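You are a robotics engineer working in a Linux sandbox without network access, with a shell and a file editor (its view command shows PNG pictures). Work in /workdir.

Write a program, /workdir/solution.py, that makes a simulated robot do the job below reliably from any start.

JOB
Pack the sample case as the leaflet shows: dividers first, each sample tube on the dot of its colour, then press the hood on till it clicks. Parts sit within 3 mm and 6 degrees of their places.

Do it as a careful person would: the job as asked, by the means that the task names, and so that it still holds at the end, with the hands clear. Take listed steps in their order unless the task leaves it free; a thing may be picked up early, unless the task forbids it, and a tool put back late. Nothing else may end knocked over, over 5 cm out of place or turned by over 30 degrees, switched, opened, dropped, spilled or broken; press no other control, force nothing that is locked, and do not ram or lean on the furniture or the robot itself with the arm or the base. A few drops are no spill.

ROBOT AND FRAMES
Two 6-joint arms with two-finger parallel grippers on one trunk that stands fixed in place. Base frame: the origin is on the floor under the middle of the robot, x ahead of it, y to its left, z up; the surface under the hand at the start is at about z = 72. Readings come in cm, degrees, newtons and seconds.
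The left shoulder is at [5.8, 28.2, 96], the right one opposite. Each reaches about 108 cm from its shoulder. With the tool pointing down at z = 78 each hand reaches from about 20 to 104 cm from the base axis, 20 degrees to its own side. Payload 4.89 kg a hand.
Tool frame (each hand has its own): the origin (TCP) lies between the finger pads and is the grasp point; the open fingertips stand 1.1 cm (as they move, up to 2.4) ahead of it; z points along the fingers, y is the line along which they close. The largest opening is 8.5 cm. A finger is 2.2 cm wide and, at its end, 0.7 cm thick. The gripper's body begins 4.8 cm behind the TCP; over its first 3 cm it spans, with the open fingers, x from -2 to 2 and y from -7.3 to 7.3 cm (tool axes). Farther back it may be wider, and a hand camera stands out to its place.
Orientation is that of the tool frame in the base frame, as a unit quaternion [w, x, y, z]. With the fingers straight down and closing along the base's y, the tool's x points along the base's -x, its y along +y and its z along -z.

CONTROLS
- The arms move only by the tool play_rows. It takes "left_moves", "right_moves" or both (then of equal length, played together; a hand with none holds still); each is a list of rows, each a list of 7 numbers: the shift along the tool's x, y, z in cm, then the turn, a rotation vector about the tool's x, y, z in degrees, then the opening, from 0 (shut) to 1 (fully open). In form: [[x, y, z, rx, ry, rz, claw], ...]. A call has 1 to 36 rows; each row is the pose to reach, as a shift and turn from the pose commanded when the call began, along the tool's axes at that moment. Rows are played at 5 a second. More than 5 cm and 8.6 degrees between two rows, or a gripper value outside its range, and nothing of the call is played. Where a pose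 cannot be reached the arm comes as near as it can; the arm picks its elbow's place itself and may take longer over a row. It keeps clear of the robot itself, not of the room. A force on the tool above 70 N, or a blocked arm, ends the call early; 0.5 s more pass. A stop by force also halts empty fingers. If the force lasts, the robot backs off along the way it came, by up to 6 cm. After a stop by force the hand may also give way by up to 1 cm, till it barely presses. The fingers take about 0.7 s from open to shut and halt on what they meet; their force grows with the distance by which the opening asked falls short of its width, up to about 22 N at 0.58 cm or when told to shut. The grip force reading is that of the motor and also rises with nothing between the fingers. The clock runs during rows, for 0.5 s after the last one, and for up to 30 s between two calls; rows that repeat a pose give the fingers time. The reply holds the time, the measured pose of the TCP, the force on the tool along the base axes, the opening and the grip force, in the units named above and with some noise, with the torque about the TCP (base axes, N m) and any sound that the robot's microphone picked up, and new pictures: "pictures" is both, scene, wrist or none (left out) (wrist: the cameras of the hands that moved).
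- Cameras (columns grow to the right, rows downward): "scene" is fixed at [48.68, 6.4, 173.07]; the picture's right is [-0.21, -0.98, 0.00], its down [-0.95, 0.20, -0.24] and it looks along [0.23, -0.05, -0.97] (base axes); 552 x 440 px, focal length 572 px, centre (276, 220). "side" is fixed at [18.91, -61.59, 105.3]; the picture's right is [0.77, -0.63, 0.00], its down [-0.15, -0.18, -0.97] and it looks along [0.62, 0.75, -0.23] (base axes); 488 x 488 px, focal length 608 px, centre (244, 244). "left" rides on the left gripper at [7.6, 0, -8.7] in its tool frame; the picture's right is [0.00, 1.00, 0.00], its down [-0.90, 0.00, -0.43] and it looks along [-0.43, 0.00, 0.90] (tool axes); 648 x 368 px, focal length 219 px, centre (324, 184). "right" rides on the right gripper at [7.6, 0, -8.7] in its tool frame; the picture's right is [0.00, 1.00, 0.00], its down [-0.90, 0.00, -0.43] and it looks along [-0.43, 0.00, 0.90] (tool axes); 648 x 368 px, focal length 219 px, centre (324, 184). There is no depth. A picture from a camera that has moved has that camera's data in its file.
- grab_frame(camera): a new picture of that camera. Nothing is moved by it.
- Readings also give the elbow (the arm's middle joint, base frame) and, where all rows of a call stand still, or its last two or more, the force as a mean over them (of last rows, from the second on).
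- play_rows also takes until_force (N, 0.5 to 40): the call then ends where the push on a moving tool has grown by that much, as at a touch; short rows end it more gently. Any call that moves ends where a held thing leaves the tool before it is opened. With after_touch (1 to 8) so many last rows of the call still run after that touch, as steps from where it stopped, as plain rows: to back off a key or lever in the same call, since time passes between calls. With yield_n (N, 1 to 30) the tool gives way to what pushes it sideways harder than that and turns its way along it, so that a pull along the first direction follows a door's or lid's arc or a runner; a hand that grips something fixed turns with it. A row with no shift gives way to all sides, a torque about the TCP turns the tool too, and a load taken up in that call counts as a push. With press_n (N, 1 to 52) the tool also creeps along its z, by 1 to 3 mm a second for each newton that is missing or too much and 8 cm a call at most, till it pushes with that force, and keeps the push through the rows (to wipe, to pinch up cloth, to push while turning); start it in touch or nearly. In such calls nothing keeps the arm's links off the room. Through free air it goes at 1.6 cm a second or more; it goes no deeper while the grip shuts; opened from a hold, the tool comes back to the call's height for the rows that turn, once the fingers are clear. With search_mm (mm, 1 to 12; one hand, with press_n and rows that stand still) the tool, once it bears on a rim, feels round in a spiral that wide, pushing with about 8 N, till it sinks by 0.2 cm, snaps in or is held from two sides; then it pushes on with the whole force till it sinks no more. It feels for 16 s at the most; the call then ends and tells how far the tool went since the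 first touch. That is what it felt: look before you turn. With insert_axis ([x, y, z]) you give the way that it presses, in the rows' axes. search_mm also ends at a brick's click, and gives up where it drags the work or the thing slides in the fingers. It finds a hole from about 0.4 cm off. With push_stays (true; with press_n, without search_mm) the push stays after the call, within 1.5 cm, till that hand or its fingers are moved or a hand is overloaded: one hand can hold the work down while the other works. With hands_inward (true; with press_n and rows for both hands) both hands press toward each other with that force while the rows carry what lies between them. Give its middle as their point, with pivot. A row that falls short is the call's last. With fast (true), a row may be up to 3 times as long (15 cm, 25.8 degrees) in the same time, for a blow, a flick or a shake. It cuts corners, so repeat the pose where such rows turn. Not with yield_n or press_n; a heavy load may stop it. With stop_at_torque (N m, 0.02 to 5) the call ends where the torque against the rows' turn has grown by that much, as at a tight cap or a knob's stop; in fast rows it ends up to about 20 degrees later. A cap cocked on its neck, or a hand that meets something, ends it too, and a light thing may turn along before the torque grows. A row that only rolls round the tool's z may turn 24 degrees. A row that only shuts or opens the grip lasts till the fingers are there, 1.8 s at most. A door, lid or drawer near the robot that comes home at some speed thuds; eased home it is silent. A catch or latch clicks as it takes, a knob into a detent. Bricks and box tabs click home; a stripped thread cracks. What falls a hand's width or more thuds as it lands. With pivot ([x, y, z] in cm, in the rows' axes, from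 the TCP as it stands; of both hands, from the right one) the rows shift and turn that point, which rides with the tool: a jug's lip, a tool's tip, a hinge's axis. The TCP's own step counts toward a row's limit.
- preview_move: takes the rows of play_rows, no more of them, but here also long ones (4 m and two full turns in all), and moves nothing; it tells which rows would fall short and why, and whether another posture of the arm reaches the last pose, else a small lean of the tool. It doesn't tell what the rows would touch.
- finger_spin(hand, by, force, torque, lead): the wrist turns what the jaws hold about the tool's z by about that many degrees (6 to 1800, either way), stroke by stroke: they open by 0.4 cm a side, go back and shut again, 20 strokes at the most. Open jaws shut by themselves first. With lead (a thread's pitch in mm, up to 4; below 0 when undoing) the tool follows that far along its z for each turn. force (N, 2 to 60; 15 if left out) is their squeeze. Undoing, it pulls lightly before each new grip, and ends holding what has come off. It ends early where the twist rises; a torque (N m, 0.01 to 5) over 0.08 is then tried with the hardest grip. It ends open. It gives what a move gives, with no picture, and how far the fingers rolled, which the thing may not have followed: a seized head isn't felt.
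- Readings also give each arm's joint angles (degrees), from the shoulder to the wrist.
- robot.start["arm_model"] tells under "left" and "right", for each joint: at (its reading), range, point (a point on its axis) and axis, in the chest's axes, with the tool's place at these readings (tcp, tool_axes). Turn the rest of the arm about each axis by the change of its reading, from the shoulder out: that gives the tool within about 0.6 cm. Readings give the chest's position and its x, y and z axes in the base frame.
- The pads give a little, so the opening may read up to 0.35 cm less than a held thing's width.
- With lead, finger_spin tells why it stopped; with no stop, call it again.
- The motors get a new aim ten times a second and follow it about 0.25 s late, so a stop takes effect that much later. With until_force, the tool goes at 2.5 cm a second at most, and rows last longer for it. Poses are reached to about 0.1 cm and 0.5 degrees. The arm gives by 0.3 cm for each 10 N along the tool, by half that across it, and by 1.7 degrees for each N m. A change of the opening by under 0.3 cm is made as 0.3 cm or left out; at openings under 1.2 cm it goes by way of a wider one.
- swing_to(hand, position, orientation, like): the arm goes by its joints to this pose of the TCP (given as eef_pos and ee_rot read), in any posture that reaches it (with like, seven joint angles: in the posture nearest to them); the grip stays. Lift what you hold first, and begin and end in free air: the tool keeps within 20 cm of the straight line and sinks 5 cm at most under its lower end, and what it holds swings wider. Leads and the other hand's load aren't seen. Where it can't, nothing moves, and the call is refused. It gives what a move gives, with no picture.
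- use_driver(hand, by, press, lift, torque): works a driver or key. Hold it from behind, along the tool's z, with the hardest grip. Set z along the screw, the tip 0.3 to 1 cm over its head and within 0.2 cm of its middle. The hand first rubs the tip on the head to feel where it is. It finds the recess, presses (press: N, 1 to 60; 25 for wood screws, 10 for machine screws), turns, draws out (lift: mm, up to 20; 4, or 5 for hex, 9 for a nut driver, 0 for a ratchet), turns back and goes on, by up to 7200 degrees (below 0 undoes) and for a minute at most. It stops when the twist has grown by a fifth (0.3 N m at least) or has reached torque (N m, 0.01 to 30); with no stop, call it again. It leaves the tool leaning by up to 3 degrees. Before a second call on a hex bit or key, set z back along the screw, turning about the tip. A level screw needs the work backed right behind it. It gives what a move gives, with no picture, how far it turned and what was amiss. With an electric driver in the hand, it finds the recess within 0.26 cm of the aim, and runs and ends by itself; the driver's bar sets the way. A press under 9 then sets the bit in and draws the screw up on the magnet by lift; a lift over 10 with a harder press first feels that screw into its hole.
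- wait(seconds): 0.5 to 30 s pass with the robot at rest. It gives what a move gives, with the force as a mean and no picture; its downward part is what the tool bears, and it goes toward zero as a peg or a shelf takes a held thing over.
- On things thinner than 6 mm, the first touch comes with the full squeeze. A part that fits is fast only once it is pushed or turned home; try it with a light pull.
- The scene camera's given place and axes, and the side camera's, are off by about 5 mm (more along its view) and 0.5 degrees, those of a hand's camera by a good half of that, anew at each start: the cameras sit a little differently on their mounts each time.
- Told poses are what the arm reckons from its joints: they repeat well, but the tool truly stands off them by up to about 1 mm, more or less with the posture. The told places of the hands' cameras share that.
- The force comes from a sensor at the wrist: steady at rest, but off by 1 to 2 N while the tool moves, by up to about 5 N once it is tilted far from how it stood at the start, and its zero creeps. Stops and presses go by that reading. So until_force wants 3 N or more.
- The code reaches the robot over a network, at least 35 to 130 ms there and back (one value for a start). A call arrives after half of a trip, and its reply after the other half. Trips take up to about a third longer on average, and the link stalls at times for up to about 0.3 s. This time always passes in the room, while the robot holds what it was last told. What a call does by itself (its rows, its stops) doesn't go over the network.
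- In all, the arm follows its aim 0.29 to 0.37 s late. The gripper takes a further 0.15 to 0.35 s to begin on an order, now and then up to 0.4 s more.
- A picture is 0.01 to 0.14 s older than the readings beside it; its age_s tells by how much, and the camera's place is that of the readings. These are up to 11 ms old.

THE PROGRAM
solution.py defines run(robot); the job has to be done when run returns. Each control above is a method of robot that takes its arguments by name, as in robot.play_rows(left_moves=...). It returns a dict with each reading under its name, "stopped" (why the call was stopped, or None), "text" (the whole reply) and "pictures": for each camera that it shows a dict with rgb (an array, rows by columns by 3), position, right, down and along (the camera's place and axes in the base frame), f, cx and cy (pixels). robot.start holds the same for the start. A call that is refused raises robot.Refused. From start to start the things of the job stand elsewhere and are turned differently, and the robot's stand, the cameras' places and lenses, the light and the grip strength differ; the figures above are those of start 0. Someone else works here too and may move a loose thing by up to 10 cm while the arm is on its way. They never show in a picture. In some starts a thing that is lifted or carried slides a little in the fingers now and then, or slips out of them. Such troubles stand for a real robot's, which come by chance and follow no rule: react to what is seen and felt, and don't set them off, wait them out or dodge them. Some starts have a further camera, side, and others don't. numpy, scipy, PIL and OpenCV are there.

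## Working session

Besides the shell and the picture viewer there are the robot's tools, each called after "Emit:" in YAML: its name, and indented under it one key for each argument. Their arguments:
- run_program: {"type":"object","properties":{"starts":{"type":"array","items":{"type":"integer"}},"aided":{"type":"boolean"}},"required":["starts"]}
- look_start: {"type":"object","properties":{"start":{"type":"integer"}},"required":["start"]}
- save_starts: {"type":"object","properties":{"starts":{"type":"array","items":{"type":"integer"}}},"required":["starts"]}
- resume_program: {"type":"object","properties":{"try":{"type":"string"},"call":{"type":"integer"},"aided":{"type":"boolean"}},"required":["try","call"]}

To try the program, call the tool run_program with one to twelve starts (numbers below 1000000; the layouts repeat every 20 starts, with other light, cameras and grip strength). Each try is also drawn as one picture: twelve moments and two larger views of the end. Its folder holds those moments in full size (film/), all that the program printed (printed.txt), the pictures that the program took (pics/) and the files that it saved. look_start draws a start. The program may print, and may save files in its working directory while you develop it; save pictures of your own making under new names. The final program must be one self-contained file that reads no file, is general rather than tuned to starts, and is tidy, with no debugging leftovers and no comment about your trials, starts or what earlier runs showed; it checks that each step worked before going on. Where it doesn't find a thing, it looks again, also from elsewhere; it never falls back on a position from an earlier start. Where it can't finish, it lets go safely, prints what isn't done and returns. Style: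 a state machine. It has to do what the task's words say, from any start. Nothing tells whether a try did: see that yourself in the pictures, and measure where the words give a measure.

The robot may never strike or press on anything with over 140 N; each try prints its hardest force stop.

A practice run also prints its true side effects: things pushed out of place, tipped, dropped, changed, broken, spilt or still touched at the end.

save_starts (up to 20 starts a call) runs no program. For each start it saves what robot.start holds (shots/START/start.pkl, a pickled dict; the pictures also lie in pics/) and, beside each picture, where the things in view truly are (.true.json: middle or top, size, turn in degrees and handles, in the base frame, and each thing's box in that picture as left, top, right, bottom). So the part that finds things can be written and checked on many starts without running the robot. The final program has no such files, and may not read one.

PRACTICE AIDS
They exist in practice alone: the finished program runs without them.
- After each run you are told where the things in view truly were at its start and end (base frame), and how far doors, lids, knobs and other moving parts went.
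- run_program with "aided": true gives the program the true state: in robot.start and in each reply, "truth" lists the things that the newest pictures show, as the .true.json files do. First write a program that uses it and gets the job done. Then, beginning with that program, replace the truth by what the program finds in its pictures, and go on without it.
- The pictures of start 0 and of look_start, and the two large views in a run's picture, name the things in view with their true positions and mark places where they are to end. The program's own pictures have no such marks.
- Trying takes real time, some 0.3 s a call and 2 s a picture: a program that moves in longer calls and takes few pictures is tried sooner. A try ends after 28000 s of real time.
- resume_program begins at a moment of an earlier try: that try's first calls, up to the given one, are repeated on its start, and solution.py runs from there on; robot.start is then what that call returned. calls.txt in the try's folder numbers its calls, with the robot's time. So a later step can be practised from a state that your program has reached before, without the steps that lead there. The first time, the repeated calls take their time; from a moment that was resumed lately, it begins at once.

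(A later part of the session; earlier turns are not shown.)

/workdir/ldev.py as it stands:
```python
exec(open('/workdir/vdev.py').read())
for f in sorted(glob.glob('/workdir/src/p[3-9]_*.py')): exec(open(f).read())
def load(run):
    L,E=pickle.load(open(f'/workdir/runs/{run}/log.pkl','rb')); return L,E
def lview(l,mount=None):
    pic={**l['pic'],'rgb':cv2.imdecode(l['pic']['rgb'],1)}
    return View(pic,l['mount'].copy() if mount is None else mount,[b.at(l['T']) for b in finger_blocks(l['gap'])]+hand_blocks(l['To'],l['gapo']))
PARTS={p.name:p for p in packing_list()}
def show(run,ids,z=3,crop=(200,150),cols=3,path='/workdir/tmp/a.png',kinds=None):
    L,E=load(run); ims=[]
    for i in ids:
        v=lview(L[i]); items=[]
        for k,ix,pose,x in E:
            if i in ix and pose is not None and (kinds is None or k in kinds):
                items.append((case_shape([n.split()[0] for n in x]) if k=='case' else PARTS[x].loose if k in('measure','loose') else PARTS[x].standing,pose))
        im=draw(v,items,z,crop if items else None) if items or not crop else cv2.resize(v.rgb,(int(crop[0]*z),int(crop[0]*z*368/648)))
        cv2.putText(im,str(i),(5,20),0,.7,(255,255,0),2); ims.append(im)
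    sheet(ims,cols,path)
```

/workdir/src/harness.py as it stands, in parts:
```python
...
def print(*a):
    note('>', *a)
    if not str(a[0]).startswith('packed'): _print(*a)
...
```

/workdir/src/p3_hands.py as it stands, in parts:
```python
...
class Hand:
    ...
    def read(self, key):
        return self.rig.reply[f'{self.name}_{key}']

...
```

Emit:
run_program:
  starts: [130,131,132,133,134,135,136,137,138,139]
  aided: true

```text
start 130: the program ran to its end; ended at 814 s after 376 calls; force stops 0; side effects: none; picture: runs/021_start130/film.png
truly, at the start (base frame, cm): sample case middle [60.4, 9.5, 73.5], turned 145.0 degrees; long divider middle [65.0, -7.0, 73.7], turned 10.0 degrees; short divider middle [66.6, -15.9, 73.7], turned 10.0 degrees; short divider middle [66.1, -12.9, 73.7], turned 10.0 degrees; short divider middle [65.5, -10.0, 73.7], turned 10.0 degrees; sample tube middle [84.0, 23.6, 75.3], turned 21.0 degrees; sample tube middle [70.9, 31.4, 75.3], turned 154.0 degrees; sample tube middle [53.2, 24.0, 75.3], turned 139.0 degrees; sample tube middle [70.8, 25.1, 75.3], turned -7.0 degrees; sample tube middle [85.6, 39.0, 75.3], turned -156.0 degrees; sample tube middle [77.3, 23.7, 75.3], turned -124.0 degrees; sample tube middle [59.3, 40.1, 75.3], turned 55.0 degrees; sample tube middle [59.7, 24.2, 75.3], turned -165.0 degrees; case hood middle [80.8, 10.1, 76.1], turned -98.0 degrees; thumb nut middle [67.0, 40.7, 72.8], turned 0.0 degrees; divider rack middle [65.8, -11.5, 72.6], turned 10.0 degrees
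truly, at the end (base frame, cm): sample case middle [60.4, 9.4, 73.5], turned 145.0 degrees; long divider middle [60.4, 9.4, 73.7], turned -35.0 degrees; short divider middle [63.8, 7.0, 73.7], turned 55.0 degrees; short divider middle [57.0, 11.8, 73.7], turned 55.0 degrees; short divider middle [60.4, 9.4, 73.7], turned 55.0 degrees; sample tube middle [64.4, 4.1, 75.8], turned 3.0 degrees; sample tube middle [60.9, 6.5, 75.8], turned -1.0 degrees; sample tube middle [57.4, 8.9, 75.8], turned 119.0 degrees; sample tube middle [54.0, 11.3, 75.8], turned -42.0 degrees; sample tube middle [66.8, 7.5, 75.8], turned 170.0 degrees; sample tube middle [63.3, 10.0, 75.8], turned -159.0 degrees; sample tube middle [59.9, 12.3, 75.8], turned 5.0 degrees; sample tube middle [56.4, 14.7, 75.8], turned 161.0 degrees; case hood middle [60.4, 9.4, 77.7], turned -35.0 degrees; duster middle [65.2, -55.9, 73.7], its own corners [[69.1, -46.8, 72.1], [64.3, -54.4, 72.0], [69.0, -57.9, 74.8], [68.3, -53.0, 72.2]], 29% lying open; thumb nut middle [66.9, 40.9, 72.8], turned -2.0 degrees
carry red tube: it slipped out of the fingers
pick red tube: it is no longer there
The case is packed and shut.
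calls 376 pics 162 cpu 108 t 814

start 131: the program ran to its end; ended at 769 s after 365 calls; force stops 0; side effects: none; picture: runs/021_start131/film.png
truly, at the start (base frame, cm): sample case middle [67.0, -1.7, 73.5], turned -90.0 degrees; long divider middle [73.5, -15.9, 73.7], turned -1.0 degrees; short divider middle [73.4, -24.9, 73.7], turned -1.0 degrees; short divider middle [73.4, -21.9, 73.7], turned -1.0 degrees; short divider middle [73.5, -18.9, 73.7], turned -1.0 degrees; sample tube middle [94.3, 25.5, 75.3], turned 35.0 degrees; sample tube middle [83.3, 23.5, 75.3], turned -1.0 degrees; sample tube middle [82.9, 14.0, 75.3], turned -82.0 degrees; sample tube middle [53.0, 13.8, 75.3], turned -59.0 degrees; sample tube middle [67.0, 21.3, 75.3], turned -96.0 degrees; sample tube middle [68.8, 13.2, 75.3], turned -124.0 degrees; sample tube middle [75.8, 24.2, 75.3], turned 68.0 degrees; sample tube middle [57.1, -2.7, 75.3], turned -12.0 degrees; case hood middle [84.1, -0.8, 76.1], turned -97.0 degrees; thumb nut middle [67.0, 30.7, 72.8], turned 0.0 degrees; loose plunger middle [79.6, 41.0, 73.5], turned -90.0 degrees
truly, at the end (base frame, cm): sample case middle [67.0, -1.6, 73.5], turned -90.0 degrees; long divider middle [67.1, -1.7, 73.7], turned 90.0 degrees; short divider middle [67.1, 2.6, 73.7], turned 0.0 degrees; short divider middle [67.1, -5.8, 73.7], turned 0.0 degrees; short divider middle [67.1, -1.6, 73.7], turned 0.0 degrees; sample tube middle [69.1, 4.7, 75.8], turned 34.0 degrees; sample tube middle [69.1, 0.5, 75.8], turned -1.0 degrees; sample tube middle [69.2, -3.7, 75.8], turned -66.0 degrees; sample tube middle [69.2, -7.9, 75.8], turned -44.0 degrees; sample tube middle [64.9, 4.6,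 75.8], turned -97.0 degrees; sample tube middle [65.0, 0.5, 75.8], turned -109.0 degrees; sample tube middle [65.0, -3.8, 75.8], turned 67.0 degrees; sample tube middle [65.0, -7.9, 75.8], turned -12.0 degrees; case hood middle [67.0, -1.6, 77.7], turned -90.0 degrees; duster middle [65.2, -65.9, 73.7], its own corners [[69.1, -56.8, 72.1], [64.3, -64.4, 72.0], [69.0, -67.9, 74.8], [68.3, -63.0, 72.2]], 29% lying open; thumb nut middle [67.0, 30.7, 72.8], turned 0.0 degrees
pick second short divider: it is no longer there
The case is packed and shut.
calls 365 pics 154 cpu 87 t 770

start 132: the program ran to its end; ended at 809 s after 331 calls; force stops 0; side effects: none; picture: runs/021_start132/film.png
truly, at the start (base frame, cm): sample case middle [54.1, 0.9, 73.5], turned 1.0 degrees; long divider middle [60.0, -9.7, 73.7], turned 16.0 degrees; short divider middle [62.5, -18.3, 73.7], turned 16.0 degrees; short divider middle [61.7, -15.4, 73.7], turned 16.0 degrees; short divider middle [60.8, -12.5, 73.7], turned 16.0 degrees; sample tube middle [69.6, 20.3, 75.3], turned -49.0 degrees; sample tube middle [67.7, 29.5, 75.3], turned -78.0 degrees; sample tube middle [82.9, 18.2, 75.3], turned -77.0 degrees; sample tube middle [58.9, 27.3, 75.3], turned 35.0 degrees; sample tube middle [58.9, 16.8, 75.3], turned -119.0 degrees; sample tube middle [87.2, 38.2, 75.3], turned -175.0 degrees; sample tube middle [80.6, 24.6, 75.3], turned -9.0 degrees; sample tube middle [68.3, 1.5, 75.3], turned 180.0 degrees; case hood middle [81.4, 3.8, 76.1], turned -95.0 degrees; divider rack middle [61.3, -14.0, 72.6], turned 16.0 degrees; thumb nut middle [67.0, 35.7, 72.8], turned 0.0 degrees
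truly, at the end (base frame, cm): sample case middle [53.2, 9.0, 73.5], turned 1.0 degrees; long divider middle [56.3, 4.9, 75.3], turned -90.0 degrees; short divider middle [49.1, 10.7, 72.9], turned -165.0 degrees; short divider middle [60.8, -12.1, 74.5], turned 32.0 degrees; short divider middle [52.8, 9.7, 72.6], turned 145.0 degrees; sample tube middle [69.6, 20.3, 75.3], turned -49.0 degrees; sample tube middle [67.7, 29.5, 75.3], turned -78.0 degrees; sample tube middle [82.9, 18.2, 75.3], turned -77.0 degrees; sample tube middle [58.9, 27.3, 75.3], turned 35.0 degrees; sample tube middle [58.9, 16.8, 75.3], turned -119.0 degrees; sample tube middle [87.2, 38.2, 75.3], turned -175.0 degrees; sample tube middle [80.6, 24.6, 75.3], turned -9.0 degrees; sample tube middle [68.3, 1.5, 75.3], turned 180.0 degrees; case hood middle [81.4, 3.8, 76.1], turned -95.0 degrees; duster middle [65.2, -60.9, 73.7], its own corners [[69.1, -51.8, 72.1], [64.3, -59.4, 72.0], [69.0, -62.9, 74.8], [68.3, -58.0, 72.2]], 29% lying open; thumb nut middle [67.0, 35.7, 72.8], turned 0.0 degrees
carry first short divider: it slipped out of the fingers
carry third short divider: it slipped out of the fingers
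hand_over third short divider: it can not be made out in the fingers
hand_over third short divider: it can not be made out in the fingers
insert third short divider: it does not go in
carry third short divider: its seat is out of reach
carry third short divider: its seat is out of reach
insert third short divider: the case is not where it was
insert third short divider: the case is not where it was
carry third short divider: the case is not in sight
pick third short divider: it is no longer there
Not done: third short divider, black tube, red tube, yellow tube, blue tube, purple tube, orange tube, green tube, white tube, hood
calls 331 pics 116 cpu 133 t 809

start 133: the program ran to its end; ended at 817 s after 385 calls; force stops 0; side effects: none; picture: runs/021_start133/film.png
truly, at the start (base frame, cm): sample case middle [69.4, -0.1, 73.5], turned -94.0 degrees; long divider middle [65.9, -16.7, 73.7], turned 9.0 degrees; short divider middle [67.3, -25.6, 73.7], turned 9.0 degrees; short divider middle [66.8, -22.7, 73.7], turned 9.0 degrees; short divider middle [66.3, -19.7, 73.7], turned 9.0 degrees; sample tube middle [69.2, 12.9, 75.3], turned 12.0 degrees; sample tube middle [77.3, 17.1, 75.3], turned 77.0 degrees; sample tube middle [77.1, 23.2, 75.3], turned 159.0 degrees; sample tube middle [54.8, 28.2, 75.3], turned -14.0 degrees; sample tube middle [46.7, 6.4, 75.3], turned -138.0 degrees; sample tube middle [55.9, 10.8, 75.3], turned -125.0 degrees; sample tube middle [71.1, 21.7, 75.3], turned -78.0 degrees; sample tube middle [63.6, 21.4, 75.3], turned 103.0 degrees; case hood middle [82.1, -0.5, 76.1], turned -95.0 degrees; divider rack middle [66.6, -21.2, 72.6], turned 9.0 degrees; thumb nut middle [67.0, 30.7, 72.8], turned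 0.0 degrees
truly, at the end (base frame, cm): sample case middle [69.6, 0.1, 73.5], turned -94.0 degrees; long divider middle [69.6, 0.1, 73.7], turned 86.0 degrees; short divider middle [69.9, 4.3, 73.7], turned -4.0 degrees; short divider middle [69.4, -4.1, 73.7], turned -4.0 degrees; short divider middle [69.7, 0.1, 73.7], turned -4.0 degrees; sample tube middle [72.2, 6.2, 75.8], turned 9.0 degrees; sample tube middle [71.9, 2.0, 75.8], turned 89.0 degrees; sample tube middle [71.6, -2.2, 75.8], turned 155.0 degrees; sample tube middle [71.4, -6.3, 75.8], turned -14.0 degrees; sample tube middle [68.0, 6.5, 75.8], turned -113.0 degrees; sample tube middle [67.7, 2.3, 75.8], turned -114.0 degrees; sample tube middle [67.5, -1.9, 75.8], turned -82.0 degrees; sample tube middle [67.2, -6.1, 75.8], turned -104.0 degrees; case hood middle [69.6, 0.1, 77.7], turned -94.0 degrees; duster middle [65.2, -65.9, 73.7], its own corners [[69.1, -56.8, 72.1], [64.3, -64.4, 72.0], [69.0, -67.9, 74.8], [68.3, -63.0, 72.2]], 29% lying open; thumb nut middle [67.0, 30.7, 72.8], turned 0.0 degrees
carry purple tube: it slipped out of the fingers
The case is packed and shut.
calls 385 pics 157 cpu 81 t 817

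start 134: the program ran to its end; ended at 710 s after 347 calls; force stops 0; side effects: none; picture: runs/021_start134/film.png
truly, at the start (base frame, cm): sample case middle [68.0, 7.7, 73.5], turned -97.0 degrees; long divider middle [70.5, -9.5, 73.7], turned -10.0 degrees; short divider middle [69.0, -18.3, 73.7], turned -10.0 degrees; short divider middle [69.5, -15.4, 73.7], turned -10.0 degrees; short divider middle [70.0, -12.4, 73.7], turned -10.0 degrees; sample tube middle [51.7, 20.0, 75.3], turned -170.0 degrees; sample tube middle [55.3, 38.0, 75.3], turned -132.0 degrees; sample tube middle [78.4, 26.6, 75.3], turned 36.0 degrees; sample tube middle [61.6, 23.9, 75.3], turned 127.0 degrees; sample tube middle [87.0, 39.4, 75.3], turned 101.0 degrees; sample tube middle [78.9, 18.0, 75.3], turned 14.0 degrees; sample tube middle [67.8, 30.6, 75.3], turned 163.0 degrees; sample tube middle [58.1, 13.7, 75.3], turned -13.0 degrees; case hood middle [82.6, 4.2, 76.1], turned -93.0 degrees; divider rack middle [69.7, -13.9, 72.6], turned -10.0 degrees; thumb nut middle [67.0, 35.7, 72.8], turned 0.0 degrees
truly, at the end (base frame, cm): sample case middle [67.9, 7.7, 73.5], turned -97.0 degrees; long divider middle [67.9, 7.7, 73.7], turned 83.0 degrees; short divider middle [68.4, 11.8, 73.7], turned -7.0 degrees; short divider middle [67.4, 3.5, 73.7], turned -7.0 degrees; short divider middle [68.0, 7.6, 73.7], turned -7.0 degrees; sample tube middle [70.8, 13.7, 75.8], turned -162.0 degrees; sample tube middle [70.3, 9.5, 75.8], turned -155.0 degrees; sample tube middle [69.8, 5.3, 75.8], turned 28.0 degrees; sample tube middle [69.3, 1.2, 75.8], turned 120.0 degrees; sample tube middle [66.6, 14.2, 75.8], turned 80.0 degrees;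 sample tube middle [66.0, 10.0, 75.8], turned 21.0 degrees; sample tube middle [65.6, 5.8, 75.8], turned 156.0 degrees; sample tube middle [65.1, 1.7, 75.8], turned -20.0 degrees; case hood middle [67.9, 7.7, 77.7], turned -97.0 degrees; duster middle [65.2, -60.9, 73.7], its own corners [[69.1, -51.8, 72.1], [64.3, -59.4, 72.0], [69.0, -62.9, 74.8], [68.3, -58.0, 72.2]], 29% lying open; thumb nut middle [67.0, 35.7, 72.8], turned 0.0 degrees
The case is packed and shut.
calls 347 pics 144 cpu 54 t 710

start 135: the program ran to its end; ended at 724 s after 352 calls; force stops 0; side effects: none; picture: runs/021_start135/film.png
truly, at the start (base frame, cm): sample case middle [59.6, -0.1, 73.5], turned 28.0 degrees; long divider middle [59.6, -17.3, 73.7], turned 32.0 degrees; short divider middle [64.3, -24.9, 73.7], turned 32.0 degrees; short divider middle [62.7, -22.4, 73.7], turned 32.0 degrees; short divider middle [61.1, -19.8, 73.7], turned 32.0 degrees; sample tube middle [87.4, 20.4, 75.3], turned -68.0 degrees; sample tube middle [78.7, 21.9, 75.3], turned -99.0 degrees; sample tube middle [59.2, 13.5, 75.3], turned -175.0 degrees; sample tube middle [67.5, 19.8, 75.3], turned -171.0 degrees; sample tube middle [89.1, 27.8, 75.3], turned -176.0 degrees; sample tube middle [79.4, 12.7, 75.3], turned 13.0 degrees; sample tube middle [48.5, 16.3, 75.3], turned -5.0 degrees; sample tube middle [65.9, 13.7, 75.3], turned -6.0 degrees; case hood middle [84.9, -1.4, 76.1], turned -88.0 degrees; divider rack middle [61.9, -21.1, 72.6], turned 32.0 degrees; thumb nut middle [67.0, 30.7, 72.8], turned 0.0 degrees
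truly, at the end (base frame, cm): sample case middle [59.5, -0.3, 73.5], turned 28.0 degrees; long divider middle [59.5, -0.3, 73.7], turned 28.0 degrees; short divider middle [55.8, -2.3, 73.7], turned -62.0 degrees; short divider middle [63.2, 1.7, 73.8], turned -62.0 degrees; short divider middle [59.5, -0.3, 73.7], turned -62.0 degrees; sample tube middle [53.0, -1.4, 75.8], turned -100.0 degrees; sample tube middle [56.7, 0.6, 75.8], turned -101.0 degrees; sample tube middle [60.3, 2.5, 75.8], turned -160.0 degrees; sample tube middle [64.0, 4.5, 75.8], turned -156.0 degrees; sample tube middle [54.9, -5.2, 75.8], turned 122.0 degrees; sample tube middle [58.6, -3.1, 75.8], turned -4.0 degrees; sample tube middle [62.3, -1.3, 75.8], turned -51.0 degrees; sample tube middle [66.0, 0.8, 75.8], turned -23.0 degrees; case hood middle [59.5, -0.3, 77.7], turned -152.0 degrees; duster middle [65.2, -65.9, 73.7], its own corners [[69.1, -56.8, 72.1], [64.3, -64.4, 72.0], [69.0, -67.9, 74.8], [68.3, -63.0, 72.2]], 29% lying open; thumb nut middle [67.0, 30.7, 72.8], turned 0.0 degrees
The case is packed and shut.
calls 352 pics 144 cpu 63 t 724

start 136: the program ran to its end; ended at 788 s after 180 calls; force stops 0; side effects: none; picture: runs/021_start136/film.png
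truly, at the start (base frame, cm): sample case middle [58.9, 7.5, 73.5], turned 86.0 degrees; long divider middle [48.5, -9.9, 73.7], turned -4.0 degrees; short divider middle [47.9, -18.9, 73.7], turned -4.0 degrees; short divider middle [48.1, -15.9, 73.7], turned -4.0 degrees; short divider middle [48.3, -12.9, 73.7], turned -4.0 degrees; sample tube middle [63.8, 22.9, 75.3], turned 53.0 degrees; sample tube middle [56.6, 25.5, 75.3], turned 24.0 degrees; sample tube middle [74.6, 20.8, 75.3], turned 96.0 degrees; sample tube middle [45.3, 13.0, 75.3], turned 40.0 degrees; sample tube middle [75.6, 27.0, 75.3], turned 72.0 degrees; sample tube middle [78.0, 34.4, 75.3], turned 92.0 degrees; sample tube middle [43.0, 21.2, 75.3], turned -158.0 degrees; sample tube middle [41.9, 36.1, 75.3], turned -44.0 degrees; case hood middle [74.0, 3.9, 76.1], turned -81.0 degrees; thumb nut middle [57.0, 35.7, 72.8], turned 0.0 degrees; divider rack middle [48.2, -14.4, 72.6], turned -4.0 degrees
truly, at the end (base frame, cm): sample case middle [58.9, 7.5, 73.5], turned 86.0 degrees; long divider middle [58.9, 7.5, 73.8], turned 86.0 degrees; short divider middle [49.1, -17.4, 74.4], turned -7.0 degrees; short divider middle [48.0, -17.1, 73.7], turned -7.0 degrees; short divider middle [48.3, -14.3, 73.7], turned -7.0 degrees; sample tube middle [63.8, 22.9, 75.3], turned 53.0 degrees; sample tube middle [56.6, 25.5, 75.3], turned 24.0 degrees; sample tube middle [74.6, 20.8, 75.3], turned 96.0 degrees; sample tube middle [45.3, 13.0, 75.3], turned 40.0 degrees; sample tube middle [75.6, 27.0, 75.3], turned 72.0 degrees; sample tube middle [78.0, 34.4, 75.3], turned 92.0 degrees; sample tube middle [43.0, 21.2, 75.3], turned -158.0 degrees; sample tube middle [41.9, 36.1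, 75.3], turned -44.0 degrees; case hood middle [74.0, 3.9, 76.1], turned -81.0 degrees; duster middle [55.2, -60.9, 73.7], its own corners [[59.1, -51.8, 72.1], [54.3, -59.4, 72.0], [59.0, -62.9, 74.8], [58.3, -58.0, 72.2]], 29% lying open; thumb nut middle [57.0, 35.7, 72.8], turned 0.0 degrees
carry first short divider: it slipped out of the fingers
pick first short divider: the fingers missed it
pick first short divider: the fingers missed it
pick first short divider: it is no longer there
pick first short divider: the fingers missed it
pick first short divider: the fingers missed it
pick first short divider: the fingers missed it
pick first short divider: the fingers missed it
pick first short divider: the fingers missed it
pick first short divider: the fingers missed it
Not done: first short divider, second short divider, third short divider, black tube, red tube, yellow tube, blue tube, purple tube, orange tube, green tube, white tube, hood
calls 180 pics 103 cpu 374 t 788

start 137: the program ran to its end; ended at 710 s after 352 calls; force stops 0; side effects: none; picture: runs/021_start137/film.png
truly, at the start (base frame, cm): sample case middle [68.9, 12.8, 73.5], turned -88.0 degrees; long divider middle [70.7, -4.3, 73.7], turned -11.0 degrees; short divider middle [69.0, -13.1, 73.7], turned -11.0 degrees; short divider middle [69.6, -10.2, 73.7], turned -11.0 degrees; short divider middle [70.1, -7.2, 73.7], turned -11.0 degrees; sample tube middle [57.0, 9.6, 75.3], turned 113.0 degrees; sample tube middle [57.4, 44.2, 75.3], turned -38.0 degrees; sample tube middle [85.1, 22.4, 75.3], turned -91.0 degrees; sample tube middle [69.3, 26.9, 75.3], turned 150.0 degrees; sample tube middle [87.6, 33.2, 75.3], turned 118.0 degrees; sample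 tube middle [49.8, 24.8, 75.3], turned -46.0 degrees; sample tube middle [65.5, 33.9, 75.3], turned 155.0 degrees; sample tube middle [57.3, 24.2, 75.3], turned 50.0 degrees; case hood middle [81.5, 9.7, 76.1], turned -90.0 degrees; divider rack middle [69.8, -8.7, 72.6], turned -11.0 degrees; thumb nut middle [67.0, 40.7, 72.8], turned 0.0 degrees
truly, at the end (base frame, cm): sample case middle [68.9, 12.8, 73.5], turned -88.0 degrees; long divider middle [68.9, 12.9, 73.7], turned -88.0 degrees; short divider middle [68.7, 17.0, 73.7], turned 2.0 degrees; short divider middle [69.1, 8.6, 73.7], turned 2.0 degrees; short divider middle [68.8, 12.9, 73.7], turned 2.0 degrees; sample tube middle [70.7, 19.2, 75.8], turned 129.0 degrees; sample tube middle [70.8, 15.0, 75.8], turned -51.0 degrees; sample tube middle [71.0, 10.9, 75.8], turned -88.0 degrees; sample tube middle [71.3, 6.6, 75.8], turned 152.0 degrees; sample tube middle [66.5, 19.1, 75.8], turned 120.0 degrees; sample tube middle [66.7, 14.9, 75.8], turned -44.0 degrees; sample tube middle [66.9, 10.6, 75.8], turned 157.0 degrees; sample tube middle [67.1, 6.4, 75.8], turned 37.0 degrees; case hood middle [68.9, 12.8, 77.7], turned -88.0 degrees; duster middle [65.2, -55.9, 73.7], its own corners [[69.1, -46.8, 72.1], [64.3, -54.4, 72.0], [69.0, -57.9, 74.8], [68.3, -53.0, 72.2]], 29% lying open; thumb nut middle [67.0, 40.7, 72.8], turned 0.0 degrees
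pick black tube: it is no longer there
The case is packed and shut.
calls 352 pics 150 cpu 58 t 710

start 138: the program ran to its end; ended at 830 s after 364 calls; force stops 0; side effects: none; picture: runs/021_start138/film.png
truly, at the start (base frame, cm): sample case middle [75.6, 0.8, 73.5], turned 31.0 degrees; long divider middle [77.5, -18.1, 73.7], turned 13.0 degrees; short divider middle [79.6, -26.9, 73.7], turned 13.0 degrees; short divider middle [78.9, -23.9, 73.7], turned 13.0 degrees; short divider middle [78.2, -21.0, 73.7], turned 13.0 degrees; sample tube middle [83.4, 14.0, 75.3], turned 138.0 degrees; sample tube middle [97.9, 32.3, 75.3], turned -89.0 degrees; sample tube middle [59.8, 13.6, 75.3], turned -169.0 degrees; sample tube middle [77.6, 23.2, 75.3], turned -98.0 degrees; sample tube middle [96.7, 12.7, 75.3], turned 140.0 degrees; sample tube middle [89.9, 13.9, 75.3], turned -91.0 degrees; sample tube middle [71.8, 14.7, 75.3], turned -31.0 degrees; sample tube middle [88.9, 23.3, 75.3], turned -117.0 degrees; case hood middle [93.5, -3.8, 76.1], turned 83.0 degrees; thumb nut middle [77.0, 30.7, 72.8], turned 0.0 degrees; divider rack middle [78.5, -22.5, 72.6], turned 13.0 degrees
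truly, at the end (base frame, cm): sample case middle [75.6, 0.8, 73.5], turned 31.0 degrees; long divider middle [75.6, 0.8, 73.7], turned 31.0 degrees; short divider middle [72.1, -1.4, 73.7], turned -59.0 degrees; short divider middle [79.2, 2.9, 73.7], turned -59.0 degrees; short divider middle [75.7, 0.8, 73.7], turned -59.0 degrees; sample tube middle [69.2, -0.7, 75.8], turned 124.0 degrees; sample tube middle [72.8, 1.5, 75.8], turned -97.0 degrees; sample tube middle [76.4, 3.6, 75.8], turned -152.0 degrees; sample tube middle [79.9, 5.9, 75.8], turned -96.0 degrees; sample tube middle [71.4, -4.3, 75.8], turned 126.0 degrees; sample tube middle [74.9, -2.0, 75.8], turned -104.0 degrees; sample tube middle [78.5, 0.1, 75.8], turned -44.0 degrees; sample tube middle [82.0, 2.2, 75.8], turned -130.0 degrees; case hood middle [75.6, 0.8, 77.7], turned 31.0 degrees; duster middle [75.2, -65.9, 73.7], its own corners [[79.1, -56.8, 72.1], [74.3, -64.4, 72.0], [79.0, -67.9, 74.8], [78.3, -63.0, 72.2]], 29% lying open
insert long divider: it slipped out of the fingers
carry hood: it slipped out of the fingers
The case is packed and shut.
calls 364 pics 157 cpu 147 t 830

start 139: the program ran to its end; ended at 724 s after 346 calls; force stops 0; side effects: none; picture: runs/021_start139/film.png
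truly, at the start (base frame, cm): sample case middle [74.5, 9.2, 73.5], turned -92.0 degrees; long divider middle [70.6, -4.3, 73.7], turned -1.0 degrees; short divider middle [70.4, -13.3, 73.7], turned -1.0 degrees; short divider middle [70.5, -10.3, 73.7], turned -1.0 degrees; short divider middle [70.5, -7.3, 73.7], turned -1.0 degrees; sample tube middle [87.8, 32.8, 75.3], turned 123.0 degrees; sample tube middle [55.7, 32.5, 75.3], turned -137.0 degrees; sample tube middle [91.2, 25.5, 75.3], turned -113.0 degrees; sample tube middle [70.5, 26.5, 75.3], turned 9.0 degrees; sample tube middle [90.2, 46.4, 75.3], turned -126.0 degrees; sample tube middle [77.4, 30.5, 75.3], turned 114.0 degrees; sample tube middle [59.8, 16.9, 75.3], turned 70.0 degrees; sample tube middle [58.4, 9.5, 75.3], turned -128.0 degrees; case hood middle [87.6, 7.2, 76.1], turned -93.0 degrees; thumb nut middle [72.0, 40.7, 72.8], turned 0.0 degrees; divider rack middle [70.5, -8.8, 72.6], turned -1.0 degrees
truly, at the end (base frame, cm): sample case middle [74.5, 9.3, 73.5], turned -92.0 degrees; long divider middle [74.5, 9.3, 73.7], turned -92.0 degrees; short divider middle [74.7, 13.5, 73.7], turned -2.0 degrees; short divider middle [74.4, 5.1, 73.7], turned -2.0 degrees; short divider middle [74.6, 9.3, 73.8], turned -2.0 degrees; sample tube middle [76.9, 15.5, 75.8], turned 106.0 degrees; sample tube middle [76.7, 11.3, 75.8], turned -138.0 degrees; sample tube middle [76.6, 7.1, 75.8], turned -115.0 degrees; sample tube middle [76.4, 3.0, 75.8], turned 7.0 degrees; sample tube middle [72.7, 15.6, 75.8], turned -143.0 degrees; sample tube middle [72.5, 11.5, 75.8], turned 112.0 degrees; sample tube middle [72.4, 7.2, 75.8], turned 82.0 degrees; sample tube middle [72.2,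 3.0, 75.8], turned -129.0 degrees; case hood middle [74.5, 9.3, 77.7], turned -92.0 degrees; duster middle [70.2, -55.9, 73.7], its own corners [[74.1, -46.8, 72.1], [69.3, -54.4, 72.0], [74.0, -57.9, 74.8], [73.3, -53.0, 72.2]], 29% lying open; thumb nut middle [72.0, 40.7, 72.8], turned 0.0 degrees
The case is packed and shut.
calls 346 pics 144 cpu 57 t 724
```

```bash
cd /workdir; cat > sh.sh <<'E'
#!/bin/bash
# sh.sh RUN FROM-PATTERN NLINES [WIDTH]
awk -v p="$2" '$0 ~ p {f=1} f{print}' /workdir/runs/$1/notes.txt | grep -v -e '^> ' -e '^RECOVER' -e '^  side' -e '^  fallen' -e '^  case' | sed -e "s/\['stops so far[^]]*\]//" -e 's/stopped in row [0-9]* ([a-z]* hand)://' -e 's/True //' -e 's/ cpu .*//' -e 's/ divider//' -e 's/ T \[[^]]*\]//' | head -$3 | cut -c1-${4:-165}
E
chmod +x sh.sh; ./sh.sh 021_start136 "^PICK first short" 34
```

```text
PICK first short right #48 t=123
  plan ('right', 'cost 0.5 slant 1 width 0.3', True)
  refine first short [30] 1.00+.86 err[ 0.08 -0.    0.06] tilt 1.0/0
CARRY first short right #53 t=133
   #55 r [ 54.19 -10.44  84.98] F [-0.5, -0.2, -0.2] gap 0.0  the held thing left the tool; []
TROUBLE it slipped out of the fingers
SEEK first short right #55 t=137
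  find first short [31, 32, 33] 1.00+.89 .93+.00 .66+.00 .48+.20 .47+.20 .53+.23 .42+.20 err[ 0.05 -0.05 -0.05] tilt 23.8/24 LOOSE
LOCATE first short right #58 t=143
  plan ('right', 'cost 4.5 slant 24 width 0.3', True)
  find first short [34, 35, 36] .99+.87 .75+.00 .65+.00 .43+.01 .43+.01 .40+.17 .39+.18 err[ 0.03 -0.06 -0.01] tilt 23.5/24 LOOSE
PICK first short right #61 t=170
  plan ('right', 'cost 4.1 slant 24 width 0.3', True)
  refine first short [37] 1.00+.62 err[ 0.03 -0.06 -0.01] tilt 23.5/24
TROUBLE the fingers missed it
SEEK first short right #68 t=214
  find first short [38, 39, 40] .70+.85 .51+.00 .49+.00 .44+.15 .36+.13 .35+.17 .42+.18 err[ 0.08  0.04 -0.01] tilt 12.7/13 LOOSE
LOCATE first short right #71 t=220
  plan ('right', 'cost 11.1 slant 13 width 0.3', True)
  find first short [41, 42, 43] .68+.78 .99+.90 .99+.92 .99+.90 .43+.72 .49+.60 .75+.00 err[0.06 0.01 0.02] tilt 11.9/13 LOOSE
PICK first short right #74 t=255
  plan ('right', 'cost 1.0 slant 12 width 0.3', True)
  refine first short [44] 1.00+.53 err[0.06 0.01 0.02] tilt 11.9/13
TROUBLE the fingers missed it
SEEK first short right #81 t=297
  find first short [45, 46, 47] 1.00+.94 .51+.00 .80+-.00 .34+.10 .38+.10 .35+.08 .41+.07 err[ 1.16  0.59 -0.9 ] tilt 78.2/11 LOOSE
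LOCATE first short right #84 t=304
  plan None
  find first short [48, 49, 50] 1.00+.89 .49+.00 .50+-.00 .41+.07 .36+.07 .39+.08 .37+.09 err[ 0.08  0.17 -0.17] tilt 170.0/11 LOOSE
PICK first short right #87 t=335
  plan ('right', 'cost 28.7 slant 33 width 0.3', False)
  refine first short [51] False .54+.27 err[ 0.08  0.17 -0.17] tilt 170.0/11
TROUBLE it is no longer there
SEEK first short right #90 t=366
```

```bash
cd /workdir && python - <<'E'
exec(open('ldev.py').read())
show('021_start136',[34,35,37,42,44,45,48,50],z=2.6,crop=(150,120),cols=4)
E
```

```text
(no output)
```

View /workdir/tmp/a.png

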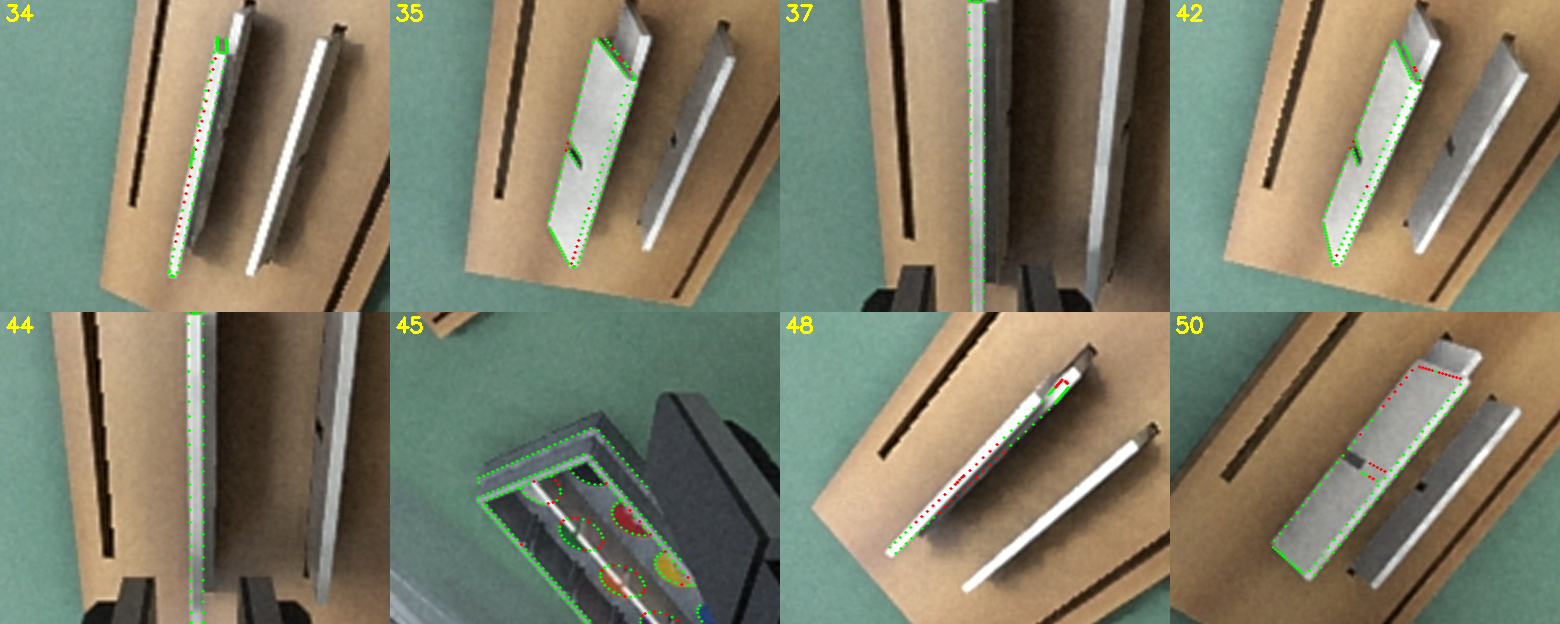

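```bash
cd /workdir && ./sh.sh 021_start132 "^PICK first short" 100 150 | grep -v -e '^  height' -e '^CHOOSE' | awk '{print}' | head -84
```

```text
PICK first short right #48 t=126
  plan ('right', 'cost 0.8 slant 1 width 0.3', True)
  refine first short [30] 1.00+.93 err[0.1  0.03 0.05] tilt 1.2/0
CARRY first short right #53 t=137
   #54 r [ 64.53 -17.67  82.17] F [-0.6, -0.8, 0.3] gap 0.0  the held thing left the tool; []
TROUBLE it slipped out of the fingers
SEEK first short right #55 t=139
  find first short [31, 32, 33] 1.00+.92 .72+.00 .93+.93 err[ 0.1  -0.03 -0.04] tilt 1.2/1
LOCATE first short right #58 t=145
  plan ('right', 'cost 0.6 slant 1 width 0.3', True)
  find first short [34, 35] .99+.88 .38+.00 .97+.90 err[ 0.07 -0.01 -0.02] tilt 0.2/1
PICK first short right #60 t=153
  plan ('right', 'cost 0.4 slant 0 width 0.3', True)
  refine first short [36] 1.00+.92 err[ 0.08  0.   -0.05] tilt 0.4/1
CARRY first short right #65 t=163
INSERT first short right #67 t=168
  hold [38, 39] 0.87+0.57 0.87+0.57 slid [ 0.03 -0.02 -0.04 -0.58 -0.53 -0.42] err[0.07 0.08 0.01] tilt 0.9/0
   #74 r [49.93  2.96 77.15] F [0.2, 0.1, 1.0] gap 0.28  force was asked; the commande []
   #76 r [49.89  2.94 75.95] F [0.2, -0.1, 0.6] gap 0.28  force was asked; the commande []
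CHECK first short right #76 t=189
  refine first short [40, 41] .99+.46 err[0.05 0.01 0.07] tilt 0.6/0
  confirm [0.03 0.05 0.02 0.61 0.09 0.11]
LOCATE second short right #80 t=194
  plan ('right', 'cost 0.6 slant 1 width 0.3', True)
  find second short [42, 43] 1.00+.88 .53+.00 .61+.00 .97+.91 err[ 0.05  0.04 -0.01] tilt 0.6/0
PICK second short right #83 t=203
  plan ('right', 'cost 1.1 slant 1 width 0.3', True)
  refine second short [44] 1.00+.83 err[ 0.06  0.03 -0.01] tilt 0.6/0
CARRY second short right #88 t=214
INSERT second short right #90 t=219
  hold [46, 47] 0.92+0.55 0.90+0.55 slid [ 0.07  0.01 -0.15 -0.21 -2.67 -0.34] err[ 0.01  0.03 -0.02] tilt 2.8/3
   #98 r [54.04  3.06 76.01] F [0.4, 0.0, -0.2] gap 0.28  force was asked; the commande []
CHECK second short right #98 t=235
  refine second short [48, 49] 1.00+.67 err[0.06 0.03 0.06] tilt 1.0/0
  confirm [-0.02 -0.01  0.01 -1.04 -0.07  0.14]
LOCATE third short right #102 t=240
  plan ('right', 'cost 0.9 slant 2 width 0.3', True)
  find third short [50, 51] .99+.88 .47+.01 .66+.00 .70+.00 .97+.90 err[0.04 0.06 0.11] tilt 0.4/0
PICK third short right #106 t=249
  plan ('right', 'cost 0.5 slant 0 width 0.3', True)
  refine third short [52] 1.00+.95 err[0.05 0.05 0.11] tilt 0.6/0
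CARRY third short right #111 t=259
   #113 r [61.16 -6.36 84.89] F [0.2, 0.3, -0.3] gap 0.0  the held thing left the tool; ['heard: thud']
TROUBLE it slipped out of the fingers
SEEK third short right #113 t=263
  find third short [53, 54, 55] 1.00+.91 .74+.00 .61+.02 .42+.25 .71+.00 .62+.21 .62+.22 err[4.35 0.15 0.08] tilt 179.3/0 LOOSE
LOCATE third short right #116 t=269
  plan ('right', 'cost 28.3 slant 35 width 0.3', False)
  find third short [56, 57, 58] 1.00+.64 .38+.00 .02+.00 .36+.23 .49+-.01 .80+.24 .80+.27 err[4.2  0.14 0.09] tilt 179.8/0 LOOSE
PICK third short right #119 t=303
  plan ('right', 'cost 28.5 slant 35 width 0.3', False)
  refine third short [59] 1.00+.55 err[4.2  0.14 0.09] tilt 179.8/0
HAND_OVER third short right #124 t=336
  hold [60, 61] 0.40+-0.07 0.40+-0.07 slid [-0.  0. -0.  0. -0.  0.] err[ 0.01 -0.37  4.11] tilt 84.5/96
TROUBLE it can not be made out in the fingers
HAND_OVER third short right #131 t=350
  hold [62, 63] 0.37+-0.08 0.50+-0.01 slid [ 0.41  0.03 -0.19  0.75  4.43 -0.28] err[ 0.02 -0.53  3.57] tilt 88.9/96
  hold [64, 65] 0.37+-0.05 0.23+0.13 slid [ 0.  0.  0. -0.  0. -0.] err[ 0.   -0.6   3.57] tilt 88.9/96
TROUBLE it can not be made out in the fingers
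HAND_OVER third short right #139 t=364
  hold [66, 67] 0.20+0.03 0.47+0.07 slid [ 0.65 -0.01 -0.18  0.7  -1.29 -0.09] err[-0.02 -0.96  2.95] tilt 85.2/98
  hold [68, 69] 0.60+-0.09 0.80+0.06 slid [ 0.7  -0.01 -0.03 -1.17  2.3   0.34] err[ 0.07 -0.81  2.2 ] tilt 87.5/98
CARRY third short left #151 t=385
   #153 l [58.37 -1.48 85.16] F [0.5, 1.6, 1.4] gap 0.28  ['heard: thud, thud']
INSERT third short left #153 t=392
  hold [71, 72] 0.57+0.21 0.72+0.26 slid [ 0.42  0.02  0.49  0.08 -5.59 -0.47] err[ 0.02 -1.98 -0.22] tilt 5.8/174
   #159 l [58.36 -1.55 78.56] F [0.3, 1.1, 1.2] gap 0.28  force was asked; the commanded []
   #161 l [58.38 -1.59 78.56] F [-0.5, 0.8, 1.1] gap 0.28  force was asked; the commanded []
   #163 l [58.15 -1.49 78.58] F [0.7, 1.3, 1.7] gap 0.28  force was asked; the commanded []
   #165 l [58.44 -1.72 78.55] F [0.2, 0.7, 1.0] gap 0.28  force was asked; the commanded []
   #167 l [58.47 -1.42 78.56] F [0.0, 1.0, 1.3] gap 0.28  force was asked; the commanded []
   #169 l [58.19 -1.7  78.57] F [0.5, 0.8, 1.2] gap 0.28  force was asked; the commanded []
   #171 l [58.23 -1.72 78.57] F [0.8, 0.7, 1.1] gap 0.28  force was asked; the commanded []
  hold [73, 74] 0.67+0.17 0.75+0.21 slid [ 0.75 -0.02  0.   -0.61  0.26  0.3 ] err[ 0.02 -1.23  0.  ] tilt 0.7/180
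   #177 l [58.3  -2.41 78.57] F [0.4, 1.0, 1.7] gap 0.28  force was asked; the commanded []
   #179 l [58.36 -2.42 78.58] F [-0.2, 0.6, 1.1] gap 0.28  force was asked; the commanded []
   #181 l [58.2  -2.25 78.56] F [0.3, 0.3, 1.4] gap 0.28  force was asked; the commanded []
   #183 l [58.45 -2.39 78.58] F [0.0, 0.9, 1.4] gap 0.28  force was asked; the commanded []
   #185 l [58.46 -2.29 78.56] F [0.5, 0.3, 1.4] gap 0.28  force was asked; the commanded []
   #187 l [58.22 -2.44 78.55] F [0.0, 1.9, 1.3] gap 0.28  force was asked; the commanded []
   #189 l [58.24 -2.44 78.55] F [0.1, 1.3, 1.5] gap 0.28  force was asked; the commanded []
```

```bash
cd /workdir && python - <<'E'
exec(open('ldev.py').read())
L,E=load('021_start132')
for i in (53,56,59): print(i,[(t['name'][:5],t['centre'],t.get('yaw',t.get('turn')),t['tilt']) for t in L[i]['truth'] if 'divider' in t['name']])
show('021_start132',[53,54,55,56,57,58,59,61],z=2.0,crop=(195,170),cols=4,kinds=('loose',))
E
```

```text
53 [('long ', [54.0, 0.9, 73.7], 1.0, 0), ('short', [49.8, 0.9, 73.7], 91.0, 0), ('short', [60.8, -12.1, 74.5], 32.0, 1), ('short', [54.0, 0.9, 73.7], 91.0, 0), ('divid', [61.3, -14.1, 72.6], 16.0, 0)]
56 [('long ', [54.0, 0.9, 73.7], 1.0, 0), ('short', [49.8, 0.9, 73.7], 91.0, 0), ('short', [60.8, -12.1, 74.5], 32.0, 1), ('short', [54.0, 0.9, 73.7], 91.0, 0), ('divid', [61.3, -14.1, 72.6], 16.0, 0)]
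59 [('long ', [54.0, 0.9, 73.7], 1.0, 0), ('short', [49.8, 0.9, 73.7], 91.0, 0), ('short', [60.8, -12.1, 74.5], 32.0, 1), ('short', [54.0, 0.9, 73.7], 91.0, 0), ('divid', [61.3, -14.1, 72.6], 16.0, 0)]
```

View /workdir/tmp/a.png

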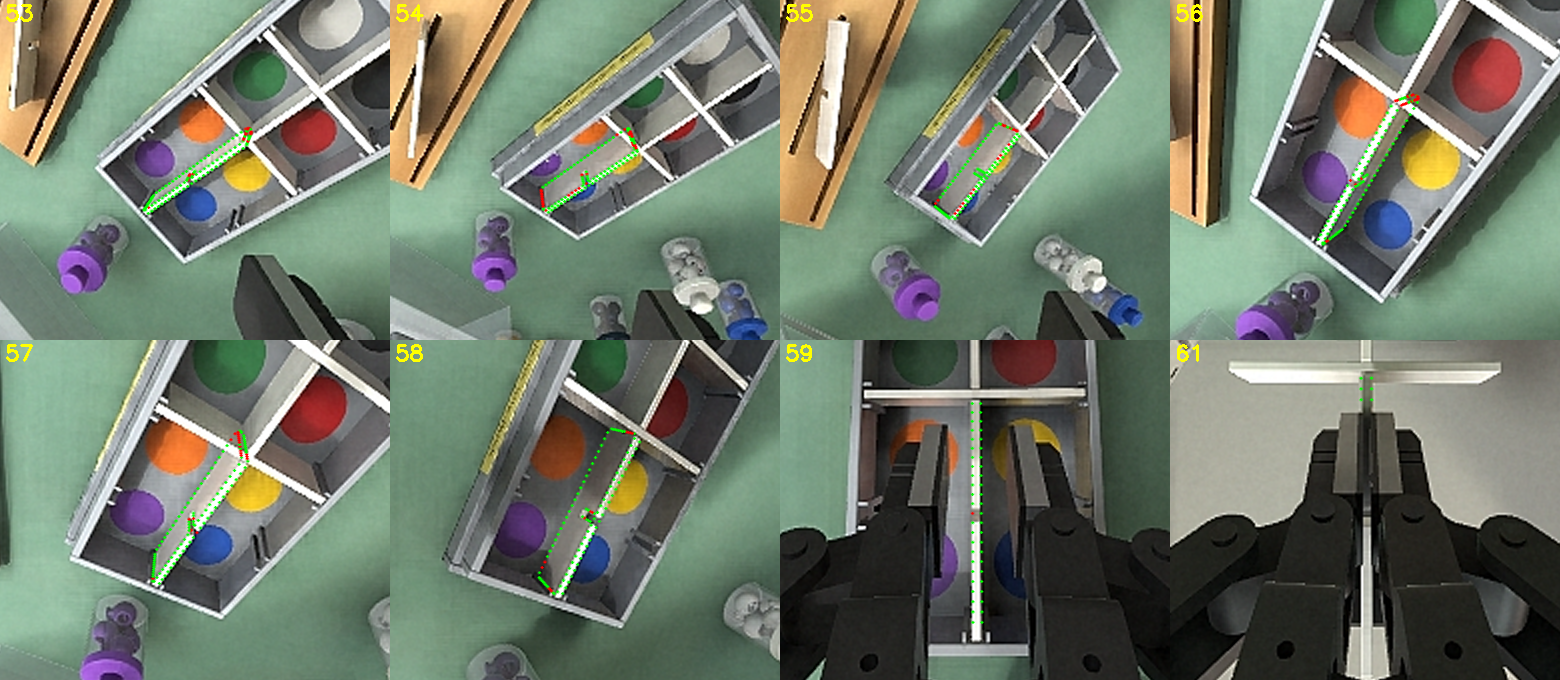

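```bash
cd /workdir
cat t_fall.py
```

```text
exec(open('/workdir/ldev.py').read())
def cases(runs,per=3):
    for run in runs:
        L,E=load(run); S=pickle.load(open(f'/workdir/runs/{run}/snap.pkl','rb')); seen=set(); cnt={}; old={}
        for k,ix,pose,x in E:
            if k not in('find','loose') or not 2<=len(ix)<=3 or tuple(ix) in seen: continue
            st=L[ix[0]]['state']
            if st not in('seek','locate'): continue
            seen.add(tuple(ix)); s=S[max(c for c in S if c<L[ix[0]]['call'])]
            w=World(); w.case,w.rack=s['case'],s['rack']
            P=s['parts'] if isinstance(s['parts'],dict) else {p.name:v for p,v in zip(w.parts,s['parts'])}
            w.parts[:]=[p for p in w.parts if p.name in P]
            for p in w.parts: p.pose,p.packed,p.inspected,lo=P[p.name]; p.shape=p.loose if lo else p.standing
            part=[p for p in w.parts if p.name==x][0]
            if st=='locate' and not cnt.get((x,'seek')): continue
            cnt[x,st]=cnt.get((x,st),0)+1
            if cnt[x,st]>per or part.pose is None: continue
            want={'Divider':'divider','Tube':'sample tube','Hood':'case hood'}[type(part).__name__]
            T=[t for i in ix for t in (L[i]['truth'] or []) if t['name'].endswith(want)]
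            T=[t for t in T if all(norm(np.subtract(t['centre'],o))>1 for n,o in old.items() if n!=x)]
            if st=='seek' and cnt[x,st]==1 and [t for t in T if t['tilt']>20]: old[x]=[t for t in T if t['tilt']>20][0]['centre']
            T=[t for t in T if t['tilt']>20 or all(q is part or q.pose is None or norm(q.middle()-t['centre'])>1.2 for q in w.parts)]
            yield run,st,ix,w,part,[lview(L[i]) for i in ix],T
if __name__=='__main__':
    kind=sys.argv[1]; runs=[d.split('/')[-1] for a in sys.argv[2:] for d in sorted(glob.glob(f'/workdir/runs/{a}*'))]; good=n=0; t0=time.process_time(); G=[]
    for run,st,ix,w,part,V,T in cases(runs,2):
        if kind not in part.name: continue
        c=np.r_[part.middle()[:2],TABLE+2]; part.pose=None
        if not T or min(norm(np.subtract(t['centre'],c)[:2]) for t in T)>(19 if st=='seek' else 11): continue
        ok=w.find(part,V,c,part.stray if st=='seek' else 13,doubt=.15*(st=='seek')); n+=1; line='none'
        if ok:
            t=min(T,key=lambda t:norm(part.middle()-t['centre'])); e=part.middle()-t['centre']; dt=tilt(part.pose)-t['tilt']
            s=Sighting(part.shape,part.pose,V,0.01*part.play,w.blocks(part,glass=False))
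            line='%s tilt %.0f/%d %.2f+%.2f'%(e,tilt(part.pose),t['tilt'],s.edges,s.paint)
            if norm(e)<.35 and abs(dt)<4: good+=1; G.append((round(s.edges,2),round(s.paint,2))); continue
        print(run[-3:],part.name,st,ix,line,[(t['centre'],t['tilt']) for t in T if t['tilt']>20][:1] if line=='none' else '',flush=True)
    print(good,'of',n,'cpu/find %.1f'%((time.process_time()-t0)/n),'weakest',[tuple(map(float,g)) for g in sorted(G)[:5]],min(g[1] for g in G))
```

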